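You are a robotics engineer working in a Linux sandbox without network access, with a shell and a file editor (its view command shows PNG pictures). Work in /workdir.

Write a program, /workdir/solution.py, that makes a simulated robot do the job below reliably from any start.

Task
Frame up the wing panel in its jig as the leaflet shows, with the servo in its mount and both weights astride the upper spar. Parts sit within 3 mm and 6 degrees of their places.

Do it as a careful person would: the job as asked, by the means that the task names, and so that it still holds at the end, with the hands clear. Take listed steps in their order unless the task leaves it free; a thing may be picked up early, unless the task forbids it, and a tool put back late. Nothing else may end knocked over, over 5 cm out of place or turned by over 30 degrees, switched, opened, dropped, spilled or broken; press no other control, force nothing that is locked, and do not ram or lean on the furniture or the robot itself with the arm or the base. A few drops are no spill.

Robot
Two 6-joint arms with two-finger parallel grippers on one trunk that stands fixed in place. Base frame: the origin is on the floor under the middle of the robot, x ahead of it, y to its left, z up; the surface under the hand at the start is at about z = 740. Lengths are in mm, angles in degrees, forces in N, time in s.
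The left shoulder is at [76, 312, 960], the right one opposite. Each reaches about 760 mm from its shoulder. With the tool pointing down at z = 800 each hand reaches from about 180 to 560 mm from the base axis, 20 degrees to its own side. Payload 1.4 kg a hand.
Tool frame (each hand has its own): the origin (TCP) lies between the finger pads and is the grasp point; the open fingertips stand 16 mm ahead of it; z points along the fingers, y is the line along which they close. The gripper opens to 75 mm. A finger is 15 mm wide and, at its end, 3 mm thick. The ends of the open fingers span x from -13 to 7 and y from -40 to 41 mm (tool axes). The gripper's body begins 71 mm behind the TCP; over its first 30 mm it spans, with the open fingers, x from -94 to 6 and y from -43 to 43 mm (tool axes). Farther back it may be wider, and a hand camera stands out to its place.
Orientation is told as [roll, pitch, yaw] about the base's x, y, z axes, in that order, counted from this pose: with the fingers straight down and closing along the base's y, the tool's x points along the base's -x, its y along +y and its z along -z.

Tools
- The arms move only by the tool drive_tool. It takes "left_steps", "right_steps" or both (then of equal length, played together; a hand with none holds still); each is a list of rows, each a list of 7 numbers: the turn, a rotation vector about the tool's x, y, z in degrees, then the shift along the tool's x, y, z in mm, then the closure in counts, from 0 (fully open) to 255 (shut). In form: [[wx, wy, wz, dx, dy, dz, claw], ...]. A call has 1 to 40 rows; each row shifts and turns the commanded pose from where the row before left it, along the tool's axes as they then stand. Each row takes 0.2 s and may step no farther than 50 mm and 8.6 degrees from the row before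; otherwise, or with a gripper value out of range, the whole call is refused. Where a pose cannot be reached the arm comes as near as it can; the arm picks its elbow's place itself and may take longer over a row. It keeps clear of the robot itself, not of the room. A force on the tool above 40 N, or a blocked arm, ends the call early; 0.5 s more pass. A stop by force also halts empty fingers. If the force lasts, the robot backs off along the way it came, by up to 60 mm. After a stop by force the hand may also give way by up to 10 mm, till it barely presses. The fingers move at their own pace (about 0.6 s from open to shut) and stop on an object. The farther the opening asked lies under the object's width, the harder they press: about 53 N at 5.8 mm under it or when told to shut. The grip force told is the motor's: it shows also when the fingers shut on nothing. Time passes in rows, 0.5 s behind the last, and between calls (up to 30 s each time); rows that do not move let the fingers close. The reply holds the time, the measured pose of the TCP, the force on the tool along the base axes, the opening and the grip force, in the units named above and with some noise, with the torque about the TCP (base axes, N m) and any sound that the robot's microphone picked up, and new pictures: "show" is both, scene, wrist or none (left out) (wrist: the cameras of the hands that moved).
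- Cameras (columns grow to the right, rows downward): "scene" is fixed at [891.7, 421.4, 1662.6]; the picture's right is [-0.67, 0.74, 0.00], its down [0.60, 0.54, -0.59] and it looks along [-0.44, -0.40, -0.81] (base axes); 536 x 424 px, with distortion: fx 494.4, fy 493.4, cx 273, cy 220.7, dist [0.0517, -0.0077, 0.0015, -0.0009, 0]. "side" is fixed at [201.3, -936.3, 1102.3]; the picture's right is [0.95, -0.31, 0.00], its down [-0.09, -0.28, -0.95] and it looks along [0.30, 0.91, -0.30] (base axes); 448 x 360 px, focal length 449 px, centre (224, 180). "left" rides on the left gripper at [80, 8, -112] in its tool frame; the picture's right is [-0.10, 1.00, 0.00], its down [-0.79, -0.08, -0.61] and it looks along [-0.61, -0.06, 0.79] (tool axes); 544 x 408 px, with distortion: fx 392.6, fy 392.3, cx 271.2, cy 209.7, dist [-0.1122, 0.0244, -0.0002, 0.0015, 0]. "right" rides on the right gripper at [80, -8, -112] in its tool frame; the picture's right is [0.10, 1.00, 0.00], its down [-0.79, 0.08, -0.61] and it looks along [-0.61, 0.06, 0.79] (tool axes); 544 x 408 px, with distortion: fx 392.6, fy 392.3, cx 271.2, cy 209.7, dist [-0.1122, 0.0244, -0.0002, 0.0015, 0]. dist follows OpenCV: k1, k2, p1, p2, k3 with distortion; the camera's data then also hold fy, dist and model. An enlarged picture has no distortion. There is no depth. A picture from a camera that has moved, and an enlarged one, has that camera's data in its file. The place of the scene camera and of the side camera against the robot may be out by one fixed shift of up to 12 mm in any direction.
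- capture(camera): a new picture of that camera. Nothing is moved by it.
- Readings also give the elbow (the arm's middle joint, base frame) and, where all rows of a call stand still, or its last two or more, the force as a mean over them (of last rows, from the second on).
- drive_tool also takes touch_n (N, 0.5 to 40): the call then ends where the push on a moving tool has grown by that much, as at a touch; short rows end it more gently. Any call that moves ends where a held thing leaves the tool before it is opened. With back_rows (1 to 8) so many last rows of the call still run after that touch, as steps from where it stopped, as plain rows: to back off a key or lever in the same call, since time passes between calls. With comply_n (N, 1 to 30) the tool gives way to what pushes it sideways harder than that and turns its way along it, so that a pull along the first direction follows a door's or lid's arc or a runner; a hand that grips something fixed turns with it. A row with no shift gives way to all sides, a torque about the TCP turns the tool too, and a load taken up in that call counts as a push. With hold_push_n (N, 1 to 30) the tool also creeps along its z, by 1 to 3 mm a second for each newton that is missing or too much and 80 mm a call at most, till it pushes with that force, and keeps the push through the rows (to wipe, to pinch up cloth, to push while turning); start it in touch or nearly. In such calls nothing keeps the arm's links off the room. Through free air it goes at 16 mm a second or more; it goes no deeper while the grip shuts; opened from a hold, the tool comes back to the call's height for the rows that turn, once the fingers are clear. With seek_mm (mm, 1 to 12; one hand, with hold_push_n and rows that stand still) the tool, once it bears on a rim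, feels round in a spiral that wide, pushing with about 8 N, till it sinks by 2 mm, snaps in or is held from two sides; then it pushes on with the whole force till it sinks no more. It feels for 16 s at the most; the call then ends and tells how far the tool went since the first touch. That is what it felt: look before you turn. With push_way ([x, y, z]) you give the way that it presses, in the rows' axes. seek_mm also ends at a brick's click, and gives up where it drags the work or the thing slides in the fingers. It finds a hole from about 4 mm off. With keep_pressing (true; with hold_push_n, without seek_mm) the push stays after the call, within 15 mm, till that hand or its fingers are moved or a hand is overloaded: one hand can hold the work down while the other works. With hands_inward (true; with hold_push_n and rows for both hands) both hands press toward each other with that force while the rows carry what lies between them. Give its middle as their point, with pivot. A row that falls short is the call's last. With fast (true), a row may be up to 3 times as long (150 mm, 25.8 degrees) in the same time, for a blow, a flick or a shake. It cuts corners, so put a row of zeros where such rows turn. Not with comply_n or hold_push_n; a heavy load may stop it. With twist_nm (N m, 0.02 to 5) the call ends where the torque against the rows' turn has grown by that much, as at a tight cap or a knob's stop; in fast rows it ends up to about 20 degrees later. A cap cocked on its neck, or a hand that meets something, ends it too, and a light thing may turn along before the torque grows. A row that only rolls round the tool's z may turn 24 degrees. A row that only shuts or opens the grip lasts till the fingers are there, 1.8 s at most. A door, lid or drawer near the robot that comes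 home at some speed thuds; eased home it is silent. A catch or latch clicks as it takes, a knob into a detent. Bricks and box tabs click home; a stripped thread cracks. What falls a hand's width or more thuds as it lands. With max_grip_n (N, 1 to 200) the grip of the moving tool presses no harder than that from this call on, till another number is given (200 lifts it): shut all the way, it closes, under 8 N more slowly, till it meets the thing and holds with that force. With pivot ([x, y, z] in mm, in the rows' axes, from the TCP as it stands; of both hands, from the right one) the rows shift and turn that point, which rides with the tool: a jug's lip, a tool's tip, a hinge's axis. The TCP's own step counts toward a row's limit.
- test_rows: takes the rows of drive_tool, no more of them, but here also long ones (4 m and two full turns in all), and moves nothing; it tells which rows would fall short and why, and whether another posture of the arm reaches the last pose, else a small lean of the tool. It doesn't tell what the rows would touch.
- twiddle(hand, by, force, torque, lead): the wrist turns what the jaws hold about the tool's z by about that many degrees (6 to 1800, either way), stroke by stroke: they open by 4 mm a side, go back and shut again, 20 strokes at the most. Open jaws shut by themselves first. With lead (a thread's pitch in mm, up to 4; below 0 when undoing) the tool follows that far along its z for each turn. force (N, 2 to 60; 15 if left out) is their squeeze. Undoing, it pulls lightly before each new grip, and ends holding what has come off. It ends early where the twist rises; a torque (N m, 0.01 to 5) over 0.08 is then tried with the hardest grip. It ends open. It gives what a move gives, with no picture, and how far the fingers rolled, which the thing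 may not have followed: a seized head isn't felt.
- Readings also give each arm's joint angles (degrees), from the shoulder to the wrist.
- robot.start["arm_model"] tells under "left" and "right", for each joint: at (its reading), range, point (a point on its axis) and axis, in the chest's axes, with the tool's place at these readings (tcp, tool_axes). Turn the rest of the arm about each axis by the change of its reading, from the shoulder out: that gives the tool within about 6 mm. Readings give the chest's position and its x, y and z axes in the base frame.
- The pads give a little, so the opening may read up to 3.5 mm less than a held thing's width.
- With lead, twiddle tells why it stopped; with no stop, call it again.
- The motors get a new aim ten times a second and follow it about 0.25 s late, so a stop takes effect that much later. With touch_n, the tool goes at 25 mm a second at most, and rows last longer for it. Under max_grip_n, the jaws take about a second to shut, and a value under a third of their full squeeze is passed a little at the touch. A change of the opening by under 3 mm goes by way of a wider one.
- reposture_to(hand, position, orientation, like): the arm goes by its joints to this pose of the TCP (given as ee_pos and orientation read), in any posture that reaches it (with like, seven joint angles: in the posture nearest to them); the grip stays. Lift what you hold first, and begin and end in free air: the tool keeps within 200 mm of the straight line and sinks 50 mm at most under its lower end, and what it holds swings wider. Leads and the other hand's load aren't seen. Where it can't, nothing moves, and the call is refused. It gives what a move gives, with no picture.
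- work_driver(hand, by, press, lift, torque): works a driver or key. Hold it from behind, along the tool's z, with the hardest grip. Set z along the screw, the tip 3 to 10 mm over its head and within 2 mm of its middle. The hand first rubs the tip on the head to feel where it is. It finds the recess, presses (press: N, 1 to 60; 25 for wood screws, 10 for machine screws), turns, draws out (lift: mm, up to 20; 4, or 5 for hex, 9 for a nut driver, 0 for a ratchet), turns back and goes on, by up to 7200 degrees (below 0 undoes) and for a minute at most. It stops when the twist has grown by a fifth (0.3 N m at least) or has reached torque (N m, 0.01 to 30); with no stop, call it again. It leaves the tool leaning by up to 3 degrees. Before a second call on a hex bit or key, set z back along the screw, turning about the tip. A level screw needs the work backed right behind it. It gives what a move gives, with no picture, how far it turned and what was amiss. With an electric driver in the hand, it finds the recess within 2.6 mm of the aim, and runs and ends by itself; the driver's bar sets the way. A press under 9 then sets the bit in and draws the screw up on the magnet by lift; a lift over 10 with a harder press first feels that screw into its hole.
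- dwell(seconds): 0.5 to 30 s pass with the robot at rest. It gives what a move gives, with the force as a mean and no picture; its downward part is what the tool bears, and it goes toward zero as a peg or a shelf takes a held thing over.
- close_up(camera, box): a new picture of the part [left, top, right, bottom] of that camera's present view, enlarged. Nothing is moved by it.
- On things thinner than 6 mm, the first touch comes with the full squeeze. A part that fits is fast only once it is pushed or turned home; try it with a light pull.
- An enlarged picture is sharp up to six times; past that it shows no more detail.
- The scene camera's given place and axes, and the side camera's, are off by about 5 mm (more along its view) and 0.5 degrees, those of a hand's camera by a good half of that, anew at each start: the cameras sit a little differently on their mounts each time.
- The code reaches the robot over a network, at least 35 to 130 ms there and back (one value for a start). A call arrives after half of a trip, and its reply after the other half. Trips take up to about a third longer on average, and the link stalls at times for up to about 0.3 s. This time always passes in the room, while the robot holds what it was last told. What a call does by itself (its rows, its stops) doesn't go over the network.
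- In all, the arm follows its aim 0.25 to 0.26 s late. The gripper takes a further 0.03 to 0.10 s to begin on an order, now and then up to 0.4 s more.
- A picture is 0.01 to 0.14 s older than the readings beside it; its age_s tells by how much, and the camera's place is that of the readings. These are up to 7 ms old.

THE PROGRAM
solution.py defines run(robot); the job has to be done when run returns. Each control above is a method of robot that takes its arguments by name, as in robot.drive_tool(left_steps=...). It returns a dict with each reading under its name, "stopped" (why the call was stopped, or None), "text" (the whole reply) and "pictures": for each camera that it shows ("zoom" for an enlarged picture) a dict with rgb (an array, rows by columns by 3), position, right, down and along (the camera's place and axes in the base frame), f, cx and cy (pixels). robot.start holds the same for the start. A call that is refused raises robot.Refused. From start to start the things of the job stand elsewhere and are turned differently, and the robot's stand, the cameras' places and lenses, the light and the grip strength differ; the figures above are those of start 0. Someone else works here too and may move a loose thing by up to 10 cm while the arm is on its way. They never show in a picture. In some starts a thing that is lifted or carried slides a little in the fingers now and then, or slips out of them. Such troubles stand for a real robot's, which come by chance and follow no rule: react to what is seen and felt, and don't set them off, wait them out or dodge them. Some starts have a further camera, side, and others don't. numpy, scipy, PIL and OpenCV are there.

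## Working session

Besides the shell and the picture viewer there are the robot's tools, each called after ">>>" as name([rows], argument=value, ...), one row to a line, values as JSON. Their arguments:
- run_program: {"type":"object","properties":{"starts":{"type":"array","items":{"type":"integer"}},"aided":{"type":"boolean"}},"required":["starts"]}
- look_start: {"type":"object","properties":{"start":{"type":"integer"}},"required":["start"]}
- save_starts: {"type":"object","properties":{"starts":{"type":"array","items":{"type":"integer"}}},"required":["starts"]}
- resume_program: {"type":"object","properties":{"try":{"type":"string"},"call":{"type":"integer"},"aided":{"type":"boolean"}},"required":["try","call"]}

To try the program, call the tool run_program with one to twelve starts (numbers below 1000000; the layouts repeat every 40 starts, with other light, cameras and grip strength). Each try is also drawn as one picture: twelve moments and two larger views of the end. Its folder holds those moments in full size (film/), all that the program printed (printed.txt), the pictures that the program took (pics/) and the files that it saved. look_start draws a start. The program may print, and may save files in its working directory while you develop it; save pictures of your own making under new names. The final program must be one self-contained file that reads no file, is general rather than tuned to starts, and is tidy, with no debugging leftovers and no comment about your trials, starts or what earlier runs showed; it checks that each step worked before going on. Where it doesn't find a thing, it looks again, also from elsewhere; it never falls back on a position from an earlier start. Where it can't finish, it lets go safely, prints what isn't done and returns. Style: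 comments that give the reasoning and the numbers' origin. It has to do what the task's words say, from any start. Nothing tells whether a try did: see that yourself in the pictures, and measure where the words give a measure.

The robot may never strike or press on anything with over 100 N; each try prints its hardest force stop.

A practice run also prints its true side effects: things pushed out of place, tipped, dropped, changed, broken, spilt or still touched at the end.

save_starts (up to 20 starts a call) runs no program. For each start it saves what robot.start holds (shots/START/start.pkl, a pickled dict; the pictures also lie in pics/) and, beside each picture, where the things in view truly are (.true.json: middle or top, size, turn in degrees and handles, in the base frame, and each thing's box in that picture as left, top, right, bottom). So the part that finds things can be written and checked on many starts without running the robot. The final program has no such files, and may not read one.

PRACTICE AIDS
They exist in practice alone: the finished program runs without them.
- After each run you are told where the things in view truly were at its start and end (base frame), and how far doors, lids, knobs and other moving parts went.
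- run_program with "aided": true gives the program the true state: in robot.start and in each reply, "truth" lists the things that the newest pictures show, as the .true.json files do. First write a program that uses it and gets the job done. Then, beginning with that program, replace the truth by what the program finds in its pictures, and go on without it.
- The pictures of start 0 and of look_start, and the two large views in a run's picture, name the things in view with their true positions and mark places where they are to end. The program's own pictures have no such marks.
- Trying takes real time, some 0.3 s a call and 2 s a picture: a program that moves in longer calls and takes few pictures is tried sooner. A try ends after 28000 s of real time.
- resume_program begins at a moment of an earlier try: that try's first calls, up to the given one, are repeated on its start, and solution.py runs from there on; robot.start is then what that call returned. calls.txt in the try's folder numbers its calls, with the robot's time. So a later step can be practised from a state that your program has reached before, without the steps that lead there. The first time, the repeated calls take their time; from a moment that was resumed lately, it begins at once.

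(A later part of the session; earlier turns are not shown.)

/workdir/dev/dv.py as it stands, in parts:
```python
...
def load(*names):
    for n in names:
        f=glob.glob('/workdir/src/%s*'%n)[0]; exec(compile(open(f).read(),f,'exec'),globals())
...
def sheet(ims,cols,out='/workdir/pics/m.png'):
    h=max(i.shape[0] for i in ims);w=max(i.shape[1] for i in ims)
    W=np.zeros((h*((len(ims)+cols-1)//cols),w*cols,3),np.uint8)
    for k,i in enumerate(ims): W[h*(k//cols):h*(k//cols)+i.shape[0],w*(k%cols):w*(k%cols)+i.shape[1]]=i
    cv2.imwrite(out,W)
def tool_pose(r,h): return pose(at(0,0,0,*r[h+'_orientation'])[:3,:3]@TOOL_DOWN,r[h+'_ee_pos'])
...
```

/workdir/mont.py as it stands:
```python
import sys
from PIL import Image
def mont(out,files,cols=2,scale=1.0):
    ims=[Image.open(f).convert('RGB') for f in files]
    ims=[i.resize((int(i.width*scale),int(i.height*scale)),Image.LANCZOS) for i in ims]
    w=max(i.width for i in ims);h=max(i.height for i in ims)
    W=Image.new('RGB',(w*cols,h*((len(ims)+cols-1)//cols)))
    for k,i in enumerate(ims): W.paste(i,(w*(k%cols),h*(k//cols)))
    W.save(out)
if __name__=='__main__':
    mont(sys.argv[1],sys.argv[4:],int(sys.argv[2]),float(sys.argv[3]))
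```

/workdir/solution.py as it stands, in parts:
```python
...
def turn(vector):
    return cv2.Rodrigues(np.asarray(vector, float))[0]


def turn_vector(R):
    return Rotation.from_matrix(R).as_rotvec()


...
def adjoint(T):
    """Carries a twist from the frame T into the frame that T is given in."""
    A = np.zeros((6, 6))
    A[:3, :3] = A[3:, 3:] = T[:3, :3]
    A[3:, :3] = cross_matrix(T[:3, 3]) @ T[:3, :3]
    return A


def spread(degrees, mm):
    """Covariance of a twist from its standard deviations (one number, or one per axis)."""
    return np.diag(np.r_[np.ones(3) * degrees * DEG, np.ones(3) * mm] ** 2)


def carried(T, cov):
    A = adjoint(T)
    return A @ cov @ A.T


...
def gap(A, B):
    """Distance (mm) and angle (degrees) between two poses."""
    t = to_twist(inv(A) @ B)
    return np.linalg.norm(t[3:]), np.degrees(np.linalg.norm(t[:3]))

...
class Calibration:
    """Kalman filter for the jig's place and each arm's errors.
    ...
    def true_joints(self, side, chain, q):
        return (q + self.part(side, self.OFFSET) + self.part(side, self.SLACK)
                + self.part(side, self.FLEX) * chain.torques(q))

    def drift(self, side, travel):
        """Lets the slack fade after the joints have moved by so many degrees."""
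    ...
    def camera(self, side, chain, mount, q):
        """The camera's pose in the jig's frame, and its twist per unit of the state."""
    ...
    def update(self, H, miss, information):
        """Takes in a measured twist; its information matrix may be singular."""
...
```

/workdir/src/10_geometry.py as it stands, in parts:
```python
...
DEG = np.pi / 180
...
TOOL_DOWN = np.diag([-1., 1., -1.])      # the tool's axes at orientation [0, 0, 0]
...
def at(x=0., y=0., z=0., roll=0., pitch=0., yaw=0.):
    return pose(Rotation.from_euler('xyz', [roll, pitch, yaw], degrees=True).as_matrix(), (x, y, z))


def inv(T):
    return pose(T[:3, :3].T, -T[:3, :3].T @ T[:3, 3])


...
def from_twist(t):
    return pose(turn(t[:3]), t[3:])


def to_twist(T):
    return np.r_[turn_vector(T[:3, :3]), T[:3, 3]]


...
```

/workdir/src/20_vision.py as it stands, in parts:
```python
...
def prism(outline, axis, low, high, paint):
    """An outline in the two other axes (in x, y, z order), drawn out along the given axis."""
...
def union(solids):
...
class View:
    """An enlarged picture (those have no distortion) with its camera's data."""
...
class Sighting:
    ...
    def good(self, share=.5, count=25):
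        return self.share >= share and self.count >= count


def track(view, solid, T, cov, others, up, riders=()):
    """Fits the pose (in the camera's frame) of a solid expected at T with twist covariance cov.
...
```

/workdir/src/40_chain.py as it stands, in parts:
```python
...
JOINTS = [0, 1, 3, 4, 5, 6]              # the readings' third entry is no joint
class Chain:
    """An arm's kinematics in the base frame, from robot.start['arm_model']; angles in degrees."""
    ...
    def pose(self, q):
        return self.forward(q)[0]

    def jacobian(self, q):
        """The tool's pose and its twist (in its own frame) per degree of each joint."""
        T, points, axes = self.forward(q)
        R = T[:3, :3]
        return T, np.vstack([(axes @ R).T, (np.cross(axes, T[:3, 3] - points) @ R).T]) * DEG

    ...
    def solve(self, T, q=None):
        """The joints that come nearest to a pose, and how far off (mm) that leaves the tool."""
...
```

View /workdir/pics/m.png

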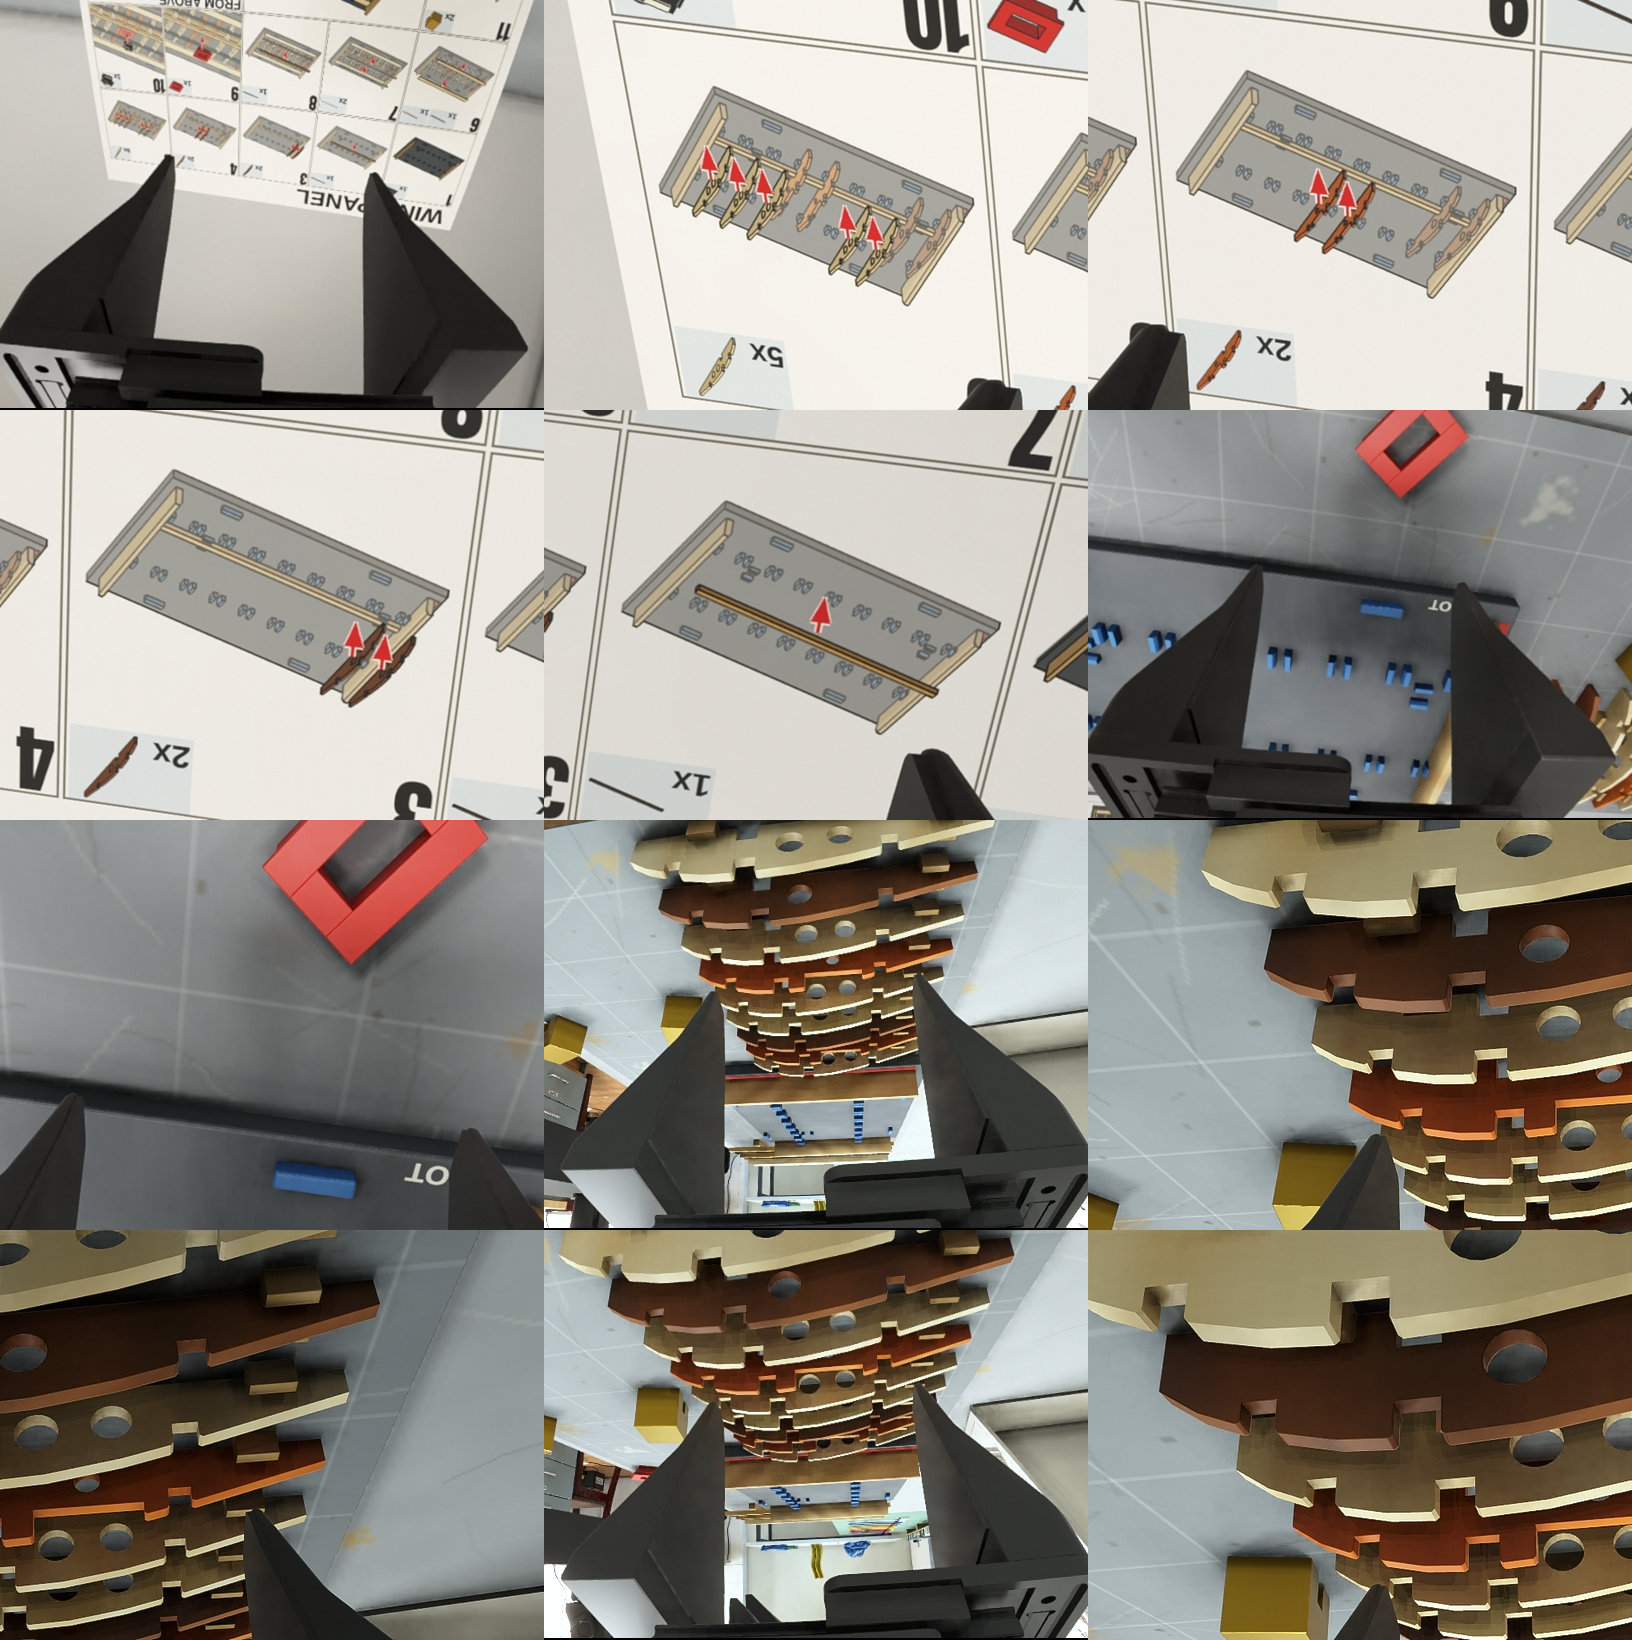

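```bash
cd /workdir && cat dev/hyst.py dev/exp_ramp.py; cat runs/008_start2/calls.txt | head -8; python3 - <<'E'
import pickle
L=pickle.load(open('runs/006_start2/log.pkl','rb'))
print(len(L)); print(L[5][2]['text']); print(L[5][2].keys())
L=pickle.load(open('runs/005_start2/log.pkl','rb'))
for k,a,r in L:
    if k=='zoom':
        p=r['pictures']['zoom']; print({k:v for k,v in p.items() if k!='rgb'}); break
E
```

```text
import sys; sys.path.insert(0,'/workdir/dev')
from dv import *
from fitarm import KK,IDX
src=open('dev/fitjig.py').read(); exec(src[src.index('names='):src.index('V=[];')])
names.update(ch=7.55,ci=2.4,co=7.4,cw=1.2,cd=2.6,sh=5.5,si=4.4,so=9.4,sw=1.25,sd=2.5,l0=-87.8,l1=-93.8,t0=101.9,t1=107.8,fh=26,fi=156.8,fo=164.7,fw=2.1,fd=7)
S=jig(names); k=KK['right']
L=pickle.load(open('runs/006_start2/log.pkl','rb'))
Mt=at(80,-8,-112); Mt[:3,:3]=Rotation.from_matrix(np.array([[.0995,.995,0],[-.788,.079,-.611],[-.608,.061,.792]]).T).as_matrix()
M=Mt@from_twist(np.array([.33*DEG,-.1*DEG,-.11*DEG,1,-2.7,-.4]))
Jg=at(453.4,-161,760); mode=None; ref=None
def ik(T,q): return least_squares(lambda q:to_twist(inv(k.fk(q)[0])@T)*[300,300,300,1,1,1],q).x
for kind,a,r in L:
    if kind=='mark': mode=a; print(a)
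    if kind=='go':
        last=r; cmd=at(*a[1],*a[2])@pose(TOOL_DOWN); w=r['right_gripper_width']
        if mode=='creep': print(r['t'],np.array(r['right_ee_pos'])-a[1],np.array(r['right_orientation'])-a[2])
    if kind=='zoom' and mode!='fingers':
        v=View(r['pictures']['zoom']); q=np.array(last['right_joint angles'])[IDX]; qr=ik(v.told@inv(Mt),q); qc=ik(cmd,q)
        tool=k.fk(qr+[.07,-.38,-.4,1.22,.38,-2.32]+np.array([0,.02,.4,.45,.98,0])*k.tau(qr))[0]; C=inv(tool@M)
        Fi=[(moved(F,np.eye(4)),inv(M))] if w>70 else [(prism([(-3,17),(3,17),(50,-70),(-50,-70)],0,-3,8,'finger'),inv(M))]
        s=track(v,S,C@Jg,carried(inv(C@Jg),spread(.7,2)),Fi,C[:3,:3]@UP)
        s=track(v,S,s.T,carried(inv(s.T),spread(.7,2)),Fi,C[:3,:3]@UP)
        true=Jg@inv(s.T)@inv(M); qt=ik(true,q); d=qt-qr
        if ref is None: ref=d; p0=true[:3,3]; c0=cmd[:3,3]
        print('cmd',cmd[:3,3]-c0,'true',true[:3,3]-p0,'rd-cmd',qr-qc,'tr-rd',d-ref,'%.2f'%s.share, last.get('right_mean force') if mode=='press' else '', '%.1f'%(true[2,3]-760) if mode=='press' else '')
import pickle
def tool_pose(r,h): return pose(at(0,0,0,*r[h+'_orientation'])[:3,:3]@TOOL_DOWN,r[h+'_ee_pos'])
def run(robot):
    np.set_printoptions(precision=2,suppress=True,linewidth=170)
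    h='right'; ch=Chain(robot.start['arm_model'][h],np.array([0,0,960.])); st=dict(T=tool_pose(robot.start,h))
    def play(qs,claw=255):
        rows=[]
        for q in qs:
            T=ch.pose(q); t=to_twist(inv(st['T'])@T); st['T']=T; rows.append([*map(float,t[:3]/DEG),*map(float,t[3:]),claw])
        for i in range(0,len(rows),40): r=robot.drive_tool(right_steps=rows[i:i+40])
        return r
    def line(a,b,step=3):
        n=int(np.ceil(abs(b-a).max()/step))+1
        return [a+(b-a)*(k+1)/n for k in range(n)]
    q=ch.solve(st['T'])[0]; rng=np.random.default_rng(0)
    qt=ch.solve(at(440,-160,850,0,-8,0)@pose(TOOL_DOWN))[0]
    play(line(q,qt)); D=[]
    A=np.array([.6,1.3,1.1,1.,1.,1.])
    def rec(r,q): D.append((r['t'],q-qt,ch.solve(tool_pose(r,h),qt)[0]-qt,r['right_ft_force']))
    tri=np.r_[np.linspace(0,1,21),np.linspace(1,-1,41),np.linspace(-1,1,41),np.linspace(1,-1,41)]
    for s in tri:
        q=qt+A*s; rec(play([q]),q)
    for s in list(np.linspace(-1,1,9))+list(np.linspace(1,-1,9))+list(np.linspace(-1,1,9)):
        q=qt+A*s*2; rec(play([q]),q)
    for k in range(12): rec(robot.dwell(seconds=5),q)
    for k in range(25):
        n=14; qs=[qt+np.array([.25,.75,-.5,.4,.5,.4])*2*(1-i/n*.8)*(-1)**i for i in range(n)]+[qt]
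        if k==0: play([qt]*2)
        rec(play(qs),qt)
    pickle.dump(D,open('log.pkl','wb'))
1 5.0 s drive_tool
2 5.8 s drive_tool
3 6.6 s drive_tool
4 7.4 s drive_tool
5 8.2 s drive_tool
6 8.9 s drive_tool
7 9.8 s drive_tool
8 10.5 s drive_tool
166
t: 7.8
left_ee_pos: [285.2, 421.8, 970.4]
left_orientation: [0.8, 0.7, 0.0]
left_ft_force: [0.2, -0.5, -0.7]
left_mean force: [-0.11, 0.06, -0.32]
left_torque: [0.0, 0.04, 0.02]
left_gripper_width: 75.1
left_grip_force: 0.1
left_joint angles: [-23.8, 5.4, 0.0, 101.3, 73.7, 91.0, -23.8]
left_elbow: [101.0, 315.3, 1223.6]
right_ee_pos: [442.1, -159.4, 811.5]
right_orientation: [0.5, -7.8, -0.2]
right_ft_force: [0.0, 0.1, -0.4]
right_mean force: [0.28, -0.15, 0.59]
right_torque: [0.02, 0.0, 0.03]
right_gripper_width: 74.9
right_grip_force: 0.1
right_joint angles: [19.0, 39.6, 0.0, 89.4, 43.4, 92.1, 19.1]
right_elbow: [238.0, -238.7, 1161.8]
chest position: [0.1, -0.2, 959.9]
chest axes: [[1.0, 0.0, 0.0], [0.0, 1.0, 0.0], [0.0, 0.0, 1.0]]
dict_keys(['stopped', 'text', 't', 'left_ee_pos', 'left_orientation', 'left_ft_force', 'left_mean force', 'left_torque', 'left_gripper_width', 'left_grip_force', 'left_joint angles', 'left_elbow', 'right_ee_pos', 'right_orientation', 'right_ft_force', 'right_mean force', 'right_torque', 'right_gripper_width', 'right_grip_force', 'right_joint angles', 'right_elbow', 'chest position', 'chest axes', 'truth', 'pictures'])
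{'position': array([ 331.7, -168.7, 1058.5]), 'right': array([-0.0955,  0.9953,  0.0106]), 'down': array([0.7835, 0.0686, 0.6176]), 'along': array([ 0.6141,  0.0673, -0.7864]), 'f': 360.6, 'cx': 272.4, 'cy': 210.6, 'age_s': 0.032}
```

```bash
cd /workdir && python3 mont.py pics/m.png 4 0.85 $(for i in 1 2 3 4 5 6 7 8 9 10 11 12; do echo shots/$i/pics/000_scene.png; done); python3 - <<'E'
import pickle,numpy as np
for i in range(20):
    s=pickle.load(open(f'shots/{i}/start.pkl','rb')); p=s['pictures']['scene']
    print(i,p['position'],round(p['f']),'side' in s['pictures'],s['left_ee_pos'],s['right_ee_pos'])
E
```

```text
0 [ 891.7  421.4 1662.6] 494 True [253.3, 477.4, 972.1] [307.7, -127.9, 972.5]
1 [ 184.9 -922.7 1562.4] 415 True [257.1, 469.7, 971.8] [254.2, -101.7, 1013.7]
2 [  -93.4 -1176.3  2190.6] 586 True [285.3, 421.7, 970.4] [226.7, -499.6, 972.3]
3 [  178.8 -1156.9  1775.5] 523 True [278.6, 441.9, 1007.3] [295.6, -156.6, 972.5]
4 [ 198.9 -927.6 1889.5] 524 True [274.7, 444.4, 971.9] [294.5, -156.3, 1030.7]
5 [ 252.6 -861.4 1704.9] 369 True [292.9, 418.5, 978.5] [287.6, -170.6, 1021.1]
6 [ -60.4 -893.7 1411.1] 557 True [321.1, 97.5, 972.7] [317.6, -234.9, 972.8]
7 [ 159.4 -807.8 1475.9] 416 True [262.8, 461.2, 1001.8] [296.8, -156.2, 972.7]
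8 [ 760.9 -660.6 2009.2] 527 True [260.6, 463.3, 1011.4] [315.8, -109.0, 973.0]
9 [ 905.5 -527.1 1594.6] 416 True [257.0, 471.4, 971.8] [309.5, -128.8, 972.6]
10 [ 852.9 -639.8 1538.7] 433 True [275.1, 447.5, 1023.9] [308.7, -124.3, 972.8]
11 [ -58.  -775.6 1395.1] 467 True [287.0, 170.8, 1000.9] [254.2, -97.6, 1022.2]
12 [  17.8  365.  1724.7] 586 True [287.3, 420.9, 991.4] [346.3, -192.6, 972.4]
13 [ 754.7 -675.4 1487.5] 400 True [242.6, 490.0, 971.6] [271.0, -50.4, 972.6]
14 [ -205.6 -1052.5  2127.8] 586 True [239.8, 489.4, 1019.4] [280.7, -433.6, 972.6]
15 [ 631.2 -844.1 1469.8] 395 True [310.7, 119.9, 972.8] [296.8, -144.1, 973.1]
16 [  94.6  464.2 1717.9] 369 True [223.4, 504.7, 971.6] [290.6, -417.5, 971.2]
17 [ 148.2  417.6 1727.5] 581 True [274.7, 443.4, 969.9] [332.6, -213.6, 972.6]
18 [  561.4 -1150.5  1558.4] 586 True [240.6, 487.4, 972.2] [265.1, -72.6, 972.7]
19 [ 673.8 -681.9 1540.9] 389 True [241.0, 486.6, 966.0] [279.0, -440.5, 999.2]
```

View /workdir/pics/m.png

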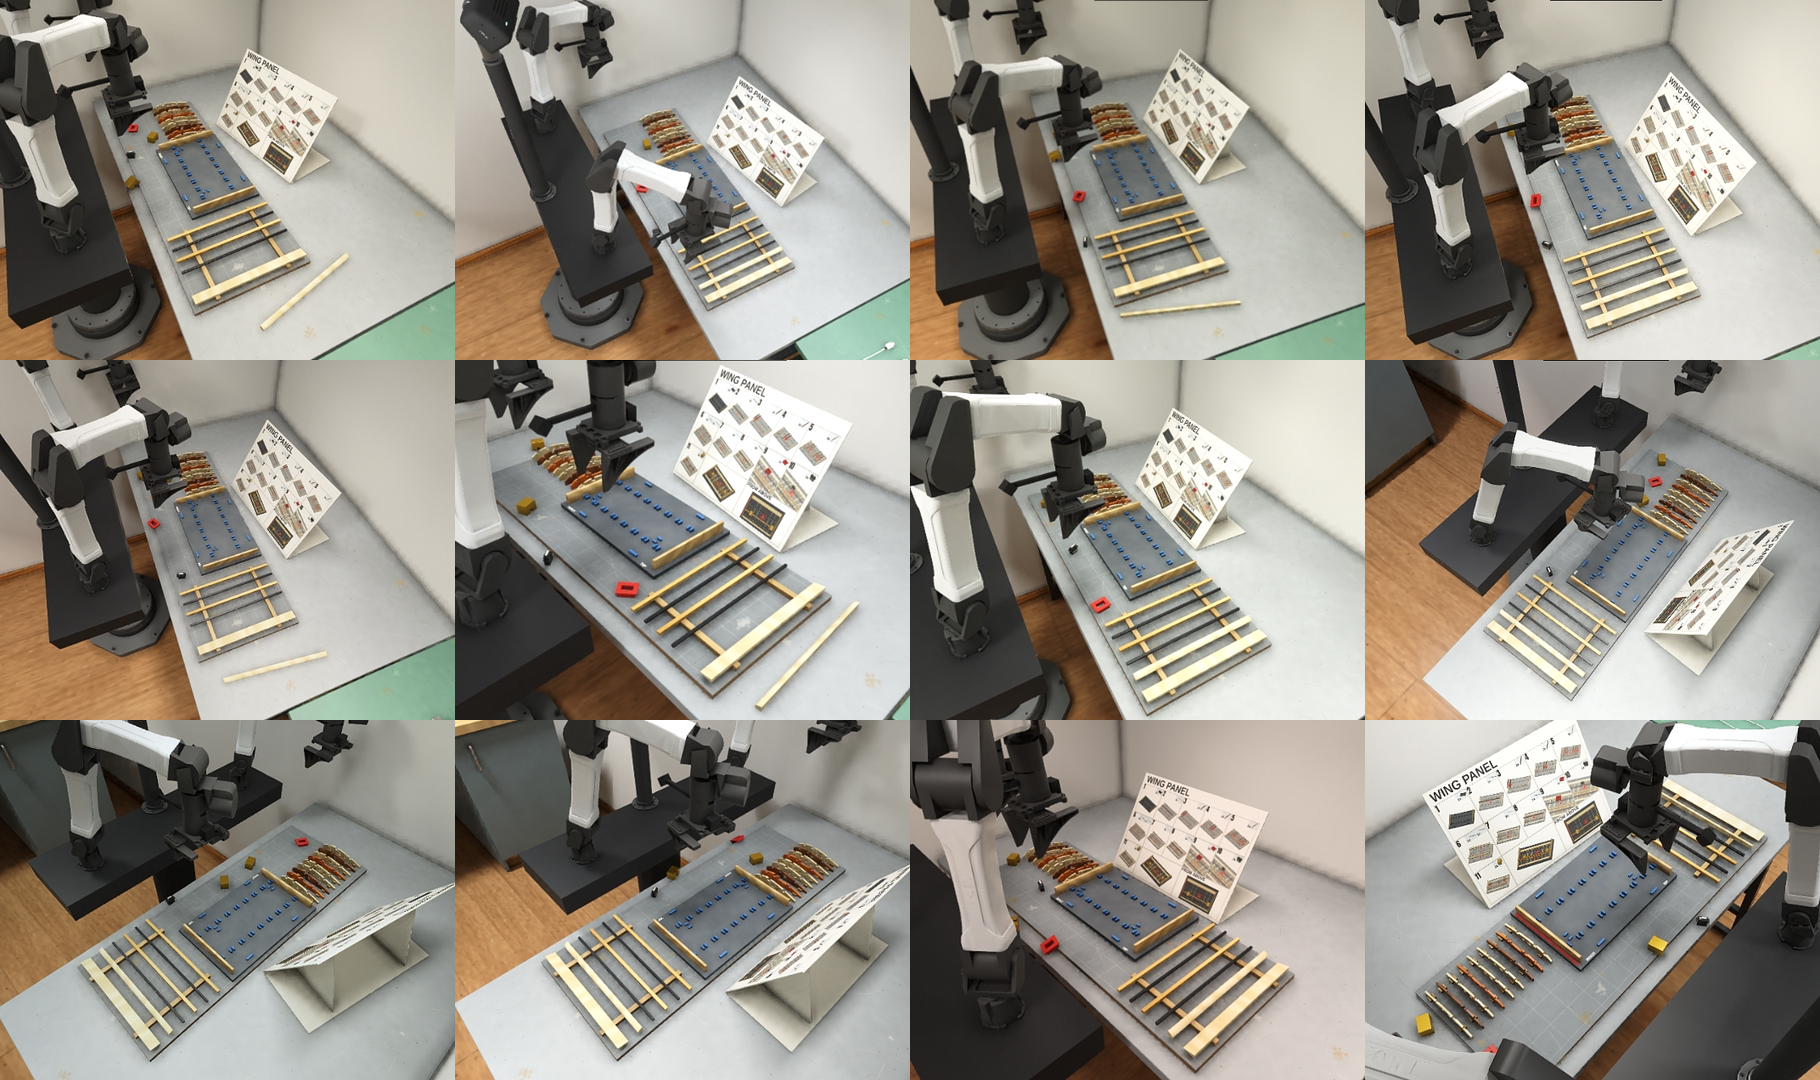

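```bash
cd /workdir && cat > /tmp/a.py <<'E'
import sys; sys.path.insert(0,'/workdir/dev')
from dv import *
L=pickle.load(open('runs/006_start2/log.pkl','rb')); S=L[0][2]
R=[r for k,a,r in L if k=='go']
for k in ('left_ee_pos','left_orientation','left_joint angles','left_ft_force','left_mean force','left_torque','left_gripper_width'):
    print(k,np.std([r[k] for r in R if k in r],0))
L=pickle.load(open('runs/005_start2/log.pkl','rb')); S=L[0][2]
for h in ('left','right'):
    ch=Chain(S['arm_model'][h],np.array([0,0,960.])); E=[];M=[]
    for k,a,r in L:
        if k=='go':
            last=r
            if a[0]==h: E.append(ch.solve(tool_pose(r,h),np.array(r[h+'_joint angles'])[JOINTS])[0]-np.array(r[h+'_joint angles'])[JOINTS])
        if k=='zoom' and a[0]==h: M.append(inv(tool_pose(last,h))@View(r['pictures']['zoom']).told)
    print(h,np.mean(E,0),np.std(E,0))
    D=np.array([to_twist(inv(M[0])@m) for m in M]); Mm=M[0]@from_twist(D.mean(0)); np.set_printoptions(precision=4); print(Mm,D.std(0)/[DEG,DEG,DEG,1,1,1])
# stiffness
L=pickle.load(open('runs/006_start2/log.pkl','rb')); S=L[0][2]; h='right'; ch=Chain(S['arm_model'][h],np.array([0,0,960.])); X=[];Y=[]
for k,a,r in L:
    if k=='go' and a[0]==h and h+'_mean force' in r:
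        q=ch.solve(tool_pose(r,h),np.array(r[h+'_joint angles'])[JOINTS])[0]; qc=ch.solve(at(*a[1],*a[2])@pose(TOOL_DOWN),q)[0]
        T,J=ch.jacobian(q); w=np.r_[T[:3,:3].T@r[h+'_torque'],T[:3,:3].T@r[h+'_mean force']/1000]
        X.append(q-qc);Y.append(J.T@w/DEG)
X=np.array(X);Y=np.array(Y)
for j in range(6): print(j,np.polyfit(X[:,j]*DEG,Y[:,j],1),np.corrcoef(X[:,j],Y[:,j])[0,1],X[:,j].min(),X[:,j].max())
E
python3 /tmp/a.py
```

```text
left_ee_pos [0.05 0.04 0.  ]
left_orientation [0.   0.   0.02]
left_joint angles [0.01 0.   0.   0.   0.   0.   0.01]
left_ft_force [0.49 0.52 0.59]
left_mean force [0.16 0.14 0.15]
left_torque [0.02 0.02 0.02]
left_gripper_width 4.263256414560601e-14
left [ 0.01 -0.02  0.01  0.02  0.03  0.03] [0.02 0.06 0.13 0.1  0.03 0.02]
[[  -0.099    -0.7871   -0.6088   79.0428]
 [   0.9951   -0.0778   -0.0613    8.0995]
 [   0.0009   -0.6119    0.791  -111.921 ]
 [   0.        0.        0.        1.    ]] [0.0324 0.0237 0.0417 0.3101 0.2978 0.2009]
right [-0.0002 -0.0056 -0.0053 -0.0178 -0.0136 -0.0316] [0.0356 0.0474 0.0612 0.0683 0.0385 0.0376]
[[   0.0956   -0.7875   -0.6089   79.9211]
 [   0.9954    0.0758    0.0583   -7.6925]
 [   0.0003   -0.6117    0.7911 -111.531 ]
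 [   0.        0.        0.        1.    ]] [0.0343 0.0392 0.037  0.1792 0.1602 0.1931]
0 [20.524   0.0254] 0.5331605655167417 -0.3206443770003631 0.24452851015866628
1 [22.7242 -0.0479] 0.5412467872272088 -1.7326414609667324 0.7272197769984814
2 [17.6297 -0.0382] 0.3280520552605015 -0.9160261723386895 1.0678791762295532
3 [-1.5182  0.0251] -0.03918128138310618 -0.7417170332197074 1.4884823868458739
4 [-0.5027 -0.0051] -0.07455064802845016 -0.6090471440592466 0.5204744130410432
5 [ 3.8197 -0.0074] 0.4125410141366362 -0.5252775548973503 0.5298583468635201
```

```bash
cd /workdir && cat > src/30_models.py <<'E'
# ======================================================================================
# Models, measured from close-ups.  The jig's frame has its origin on the plate under the
# middle of the fifth rib, x along the chord toward the trailing edge, y toward the root.
# ======================================================================================

SLOTS = 152 - 38. * np.arange(9)         # y of the nine ribs, from the root
SPAR_X = -25.


def jig_solid():
    pieces = [box((-102, 122), (-175, 175), (-8, 0), 'plate')]
    for s in (-1, 1):
        def jaw(middle, inner, height, lead):
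            return [(middle + s * across, z) for across, z in (
                (inner, 0), (inner + 5, 0), (inner + 5, height), (inner + 1.2, height), (inner, height - lead))]
        pieces += [prism(jaw(y, 2.4, 7.55, 2.6), 0, x - 6, x + 6, 'blue') for y in SLOTS for x in (-43, 55)]
        pieces += [prism(jaw(SPAR_X, 4.4, 5.5, 2.5), 1, y - 6, y + 6, 'blue') for y in (133, -95)]
        pieces += [box(x, (95 * s - 12, 95 * s + 12), (0, 6), 'blue') for x in ((-93.8, -87.8), (101.8, 107.8))]
        fence = (156.8, 0), (164.7, 0), (164.7, 26), (158.9, 26), (156.8, 19)
        pieces.append(prism([(s * y, z) for y, z in fence], 0, -90, 110, 'spruce'))
    return union(pieces)


JIG = jig_solid()
E
cat > dev/exp_meas.py <<'E'
import pickle
LOG=[]
class A:
    def __init__(s,robot,side,cal):
        s.r,s.side,s.cal=robot,side,cal
        s.chain=Chain(robot.start['arm_model'][side],np.array([0,0,960.])); s.q=np.array(robot.start[side+'_joint angles'])[JOINTS]
        s.note(robot.start); s.aim=s.read; s.qa=s.q.copy(); s.claw=0
        s.mount=inv(s.read)@View(robot.start['pictures'][side]).told
    def note(s,r):
        s.last=r; s.read=pose(at(0,0,0,*r[s.side+'_orientation'])[:3,:3]@TOOL_DOWN,r[s.side+'_ee_pos']); q=s.chain.solve(s.read,s.q)[0]
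        s.cal.drift(s.side,abs(q-s.q).max()); s.q=q; s.width=r[s.side+'_gripper_width']
    def play(s,qs,**kw):
        rows=[]
        for q in qs:
            T=s.chain.pose(q); t=to_twist(inv(s.aim)@T); s.aim=T; s.qa=np.array(q); rows.append([*map(float,t[:3]/DEG),*map(float,t[3:]),s.claw])
        for i in range(0,len(rows),40): r=s.r.drive_tool(**{s.side+'_steps':rows[i:i+40]},**kw)
        if r['stopped']: print('STOP',r['stopped'])
        s.note(r); return r
    def tool(s): return inv(s.cal.jig)@s.chain.pose(s.cal.true_joints(s.side,s.chain,s.q))
    def joints(s,T):
        q,miss=s.chain.solve(s.cal.jig@T)
        if miss>.5: print('MISS',s.side,miss,T[:3,3])
        return q-(s.cal.true_joints(s.side,s.chain,q)-q)
    def go(s,x,y,z,roll=0,pitch=0,yaw=0,n=None):
        q=s.joints(at(x,y,z,roll,pitch,yaw)@pose(TOOL_DOWN)); E=s.chain.pose(q); d,a=gap(s.aim,E); n=n or int(max(d/30,a/6))+1
        t=turn_vector(s.aim[:3,:3].T@E[:3,:3]); qs=[];qq=s.qa
        for k in range(1,n+1):
            qq=s.chain.solve(pose(s.aim[:3,:3]@turn(t*k/n),s.aim[:3,3]+(E[:3,3]-s.aim[:3,3])*k/n),qq)[0]; qs.append(qq)
        return s.play(qs+[qq]*2)
    def shot(s,tag,box=(0,0,544,408)):
        p=s.r.close_up(camera=s.side,box=list(box))['pictures']['zoom']; v=View(p); q=s.chain.solve(v.told@inv(s.mount),s.q)[0]
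        T,H=s.cal.camera(s.side,s.chain,s.mount,q)
        LOG.append(dict(tag=tag,side=s.side,pic=p,box=box,q=q,T=T,width=s.width,mount=s.mount,tool=s.tool(),others={k:(a.tool(),a.width) for k,a in ARMS.items()})); return v,T,H
    def jig(s):
        v,T,H=s.shot('jig'); C=inv(T)
        F=union([prism([(k*s.width/2,17),(k*(s.width/2+6),17),(k*(s.width/2+44),-70),(k*s.width/2,-70)],0,-25,8,'finger') for k in(-1,1)]+[box((-94,10),(-80,80),(-100,-62),'finger')])
        o=[(F,inv(s.mount))]; rid=[(box((-400,400),(-600,600),(-20,-8),'mat'),np.eye(4))]
        cov=carried(T,H@s.cal.cov@H.T)+spread(.05,.2)
        g=track(v,JIG,C,cov,o,C[:3,2],rid)
        if g.good():
            miss=to_twist(inv(T)@inv(g.T)); B=adjoint(inv(g.T)); info=B.T@g.information@B
            info=np.linalg.solve(np.eye(6)+info@spread(.03,.1),info)
            s.cal.update(H,miss,info); LOG[-1]['seen']=inv(g.T)
            print(s.side,'%.2f %d'%(g.share,g.count),'miss',miss[:3]/DEG,miss[3:],'jig',s.cal.jig[:3,3])
        else: print(s.side,'lost',g.share,g.count)
ARMS={}
def run(robot):
    np.set_printoptions(precision=2,suppress=True,linewidth=170)
    cal=Calibration(); cal.jig=at(452,-160,760); cal.cov[:6,:6]=spread([.05,.05,1],[5,5,3])
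    L,R=ARMS['left'],ARMS['right']=A(robot,'left',cal),A(robot,'right',cal)
    R.claw=255
    for p in [(-60,-40,170,0,0,0),(-40,0,60,0,-10,0),(-25,40,60,0,0,70),(-25,-40,50,0,-10,-20)]: R.go(*p); R.jig()
    # spar rack
    R.go(-120,-310,170); R.shot('strips'); R.go(-150,-390,60,0,-10,0); R.shot('strips'); R.shot('strips',(136,20,408,224))
    R.go(-190,-400,40,0,-25,0); R.shot('strips'); R.shot('strips',(136,0,408,204))
    R.go(-190,-280,40,0,-25,0); R.shot('strips'); R.shot('strips',(136,0,408,204))
    R.go(-120,-420,60,0,0,70); R.shot('strips'); R.shot('strips',(136,0,408,204))
    R.go(-20,-420,150,0,0,85); R.shot('strips'); R.go(-20,-330,60,0,-15,0); R.shot('strips')
    # servo and mount
    for tag,(x,y) in (('servo',(-164,-24)),('mount',(-164,94))):
        for yaw,pitch in ((0,0),(70,-15),(-50,-10)):
            c,s_=np.cos(yaw*DEG),np.sin(yaw*DEG); k=35 if pitch==0 else 10
            R.go(x+k*c,y+k*s_,50,0,pitch,yaw); R.shot(tag); R.shot(tag,(181,30,363,166))
    R.go(-130,-200,150)
    L.claw=255
    for p in [(-60,130,170,0,0,-10),(-40,130,70,0,-15,-20),(-25,140,70,0,-5,-70)]: L.go(*p); L.jig()
    for p in [(20,310,150,0,0,0),(0,330,70,0,-5,0),(25,400,60,0,0,-90),(60,430,50,0,-20,-90),(10,430,50,0,-20,-90),(0,260,70,0,-10,60)]:
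        L.go(*p); L.shot('ribs'); L.shot('ribs',(40,0,312,204)); L.shot('ribs',(232,0,504,204))
    for yaw,pitch in ((0,0),(-70,-15),(70,-15)):
        c,s_=np.cos(yaw*DEG),np.sin(yaw*DEG); k=35 if pitch==0 else 10
        L.go(-50+k*c,285+k*s_,65,0,pitch,yaw); L.shot('weight'); L.shot('weight',(181,30,363,166))
    # fingers
    L.go(-130,330,160,0,-20,-70)
    for c in (0,130,215,255):
        L.claw=c; L.play([L.qa]*6); L.shot('own'); L.shot('own',(181,130,363,266))
    R.claw=190; R.go(-130,60,130,0,0,0); L.go(-130,200,150,0,-45,-90); L.claw=0; L.play([L.qa]*5); L.shot('other')
    for yaw in (45,90,-45): R.go(-130,60,130,0,0,yaw); L.shot('other'); L.shot('other',(160,60,384,228))
    pickle.dump(LOG,open('log.pkl','wb'))
E
cat src/00* src/10* src/20* src/30* src/40* dev/exp_meas.py > solution.py
```

```text
(no output)
```

>>> run_program(starts=[2], aided=true)

```text
start 2: the program ran to its end; ended at 137 s after 110 calls; force stops 0; side effects: none; picture: runs/009_start2/film.png
truly, at the start (base frame, mm): brown root rib middle [502.0, 97.0, 766.0], turned -90.0 degrees; brown root rib middle [502.0, 237.0, 766.0], turned -90.0 degrees; balsa rib middle [502.0, 265.0, 766.0], turned -90.0 degrees; balsa rib middle [502.0, 41.0, 766.0], turned -90.0 degrees; orange servo rib middle [502.0, 181.0, 766.0], turned -90.0 degrees; orange servo rib middle [502.0, 69.0, 766.0], turned -90.0 degrees; balsa rib middle [502.0, 153.0, 766.0], turned -90.0 degrees; balsa rib middle [502.0, 209.0, 766.0], turned -90.0 degrees; balsa rib middle [502.0, 125.0, 766.0], turned -90.0 degrees; spruce spar middle [432.0, -382.0, 768.0], turned 0.0 degrees; spruce spar middle [432.0, -456.0, 768.0], turned 0.0 degrees; carbon spar middle [432.0, -419.0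, 767.0], turned 0.0 degrees; carbon spar middle [432.0, -493.0, 767.0], turned 0.0 degrees; leading edge strip middle [432.0, -530.0, 770.0], turned 0.0 degrees; trailing edge strip middle [432.0, -574.0, 768.0], turned 0.0 degrees; servo mount middle [288.0, -66.0, 757.0], turned 142.0 degrees
truly, at the end (base frame, mm): brown root rib middle [502.0, 97.0, 766.0], turned -90.0 degrees; brown root rib middle [502.0, 237.0, 766.0], turned -90.0 degrees; balsa rib middle [502.0, 265.0, 766.0], turned -90.0 degrees; balsa rib middle [502.0, 41.0, 766.0], turned -90.0 degrees; orange servo rib middle [502.0, 181.0, 766.0], turned -90.0 degrees; orange servo rib middle [502.0, 69.0, 766.0], turned -90.0 degrees; balsa rib middle [502.0, 153.0, 766.0], turned -90.0 degrees; balsa rib middle [502.0, 209.0, 766.0], turned -90.0 degrees; balsa rib middle [502.0, 125.0, 766.0], turned -90.0 degrees; spruce spar middle [432.0, -382.0, 768.0], turned 0.0 degrees; spruce spar middle [432.0, -456.0, 768.0], turned 0.0 degrees; carbon spar middle [432.0, -419.0, 767.0], turned 0.0 degrees; carbon spar middle [432.0, -493.0, 767.0], turned 0.0 degrees; leading edge strip middle [432.0, -530.0, 770.0], turned 0.0 degrees; trailing edge strip middle [432.0, -574.0, 768.0], turned 0.0 degrees; servo mount middle [288.0, -66.0, 757.0], turned 142.0 degrees
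right 0.80 504 miss [ 0.27  0.98 -2.14] [-3.35 -2.36 -8.83] jig [ 453.84 -159.38  759.65]
right 0.94 526 miss [ 0.16 -0.08 -0.2 ] [-0.5   0.66  2.73] jig [ 454.15 -160.92  761.21]
right 0.95 248 miss [ 0.34 -0.27 -0.18] [-0.51 -0.72 -0.29] jig [ 454.39 -160.84  760.75]
right 0.95 440 miss [ 0.17  0.19 -0.18] [ 1.58 -0.65 -0.14] jig [ 453.09 -160.38  761.41]
MISS left 33.24538191638788 [-60. 130. 170.]
left lost 0.11627906976744186 55
left 0.85 424 miss [-2.47 -0.85 -0.18] [ 0.18 10.87 -3.72] jig [ 453.39 -160.86  761.25]
left lost 0.20632279534109818 124
```

```bash
cd /workdir && cat > dev/show.py <<'E'
import sys; sys.path.insert(0,'/workdir/dev')
from dv import *
L=pickle.load(open(sys.argv[1],'rb')); tags=sys.argv[2].split(','); cols=int(sys.argv[3]); ims=[]
for i,e in enumerate(L):
    if e['tag'] in tags or str(i) in tags:
        im=e['pic']['rgb'][...,::-1].copy(); cv2.putText(im,str(i),(5,20),0,.7,(0,255,255),2); ims.append(im)
sheet(ims,cols)
E
python3 dev/show.py runs/009_start2/log.pkl jig,strips 4
```

```text
(no output)
```

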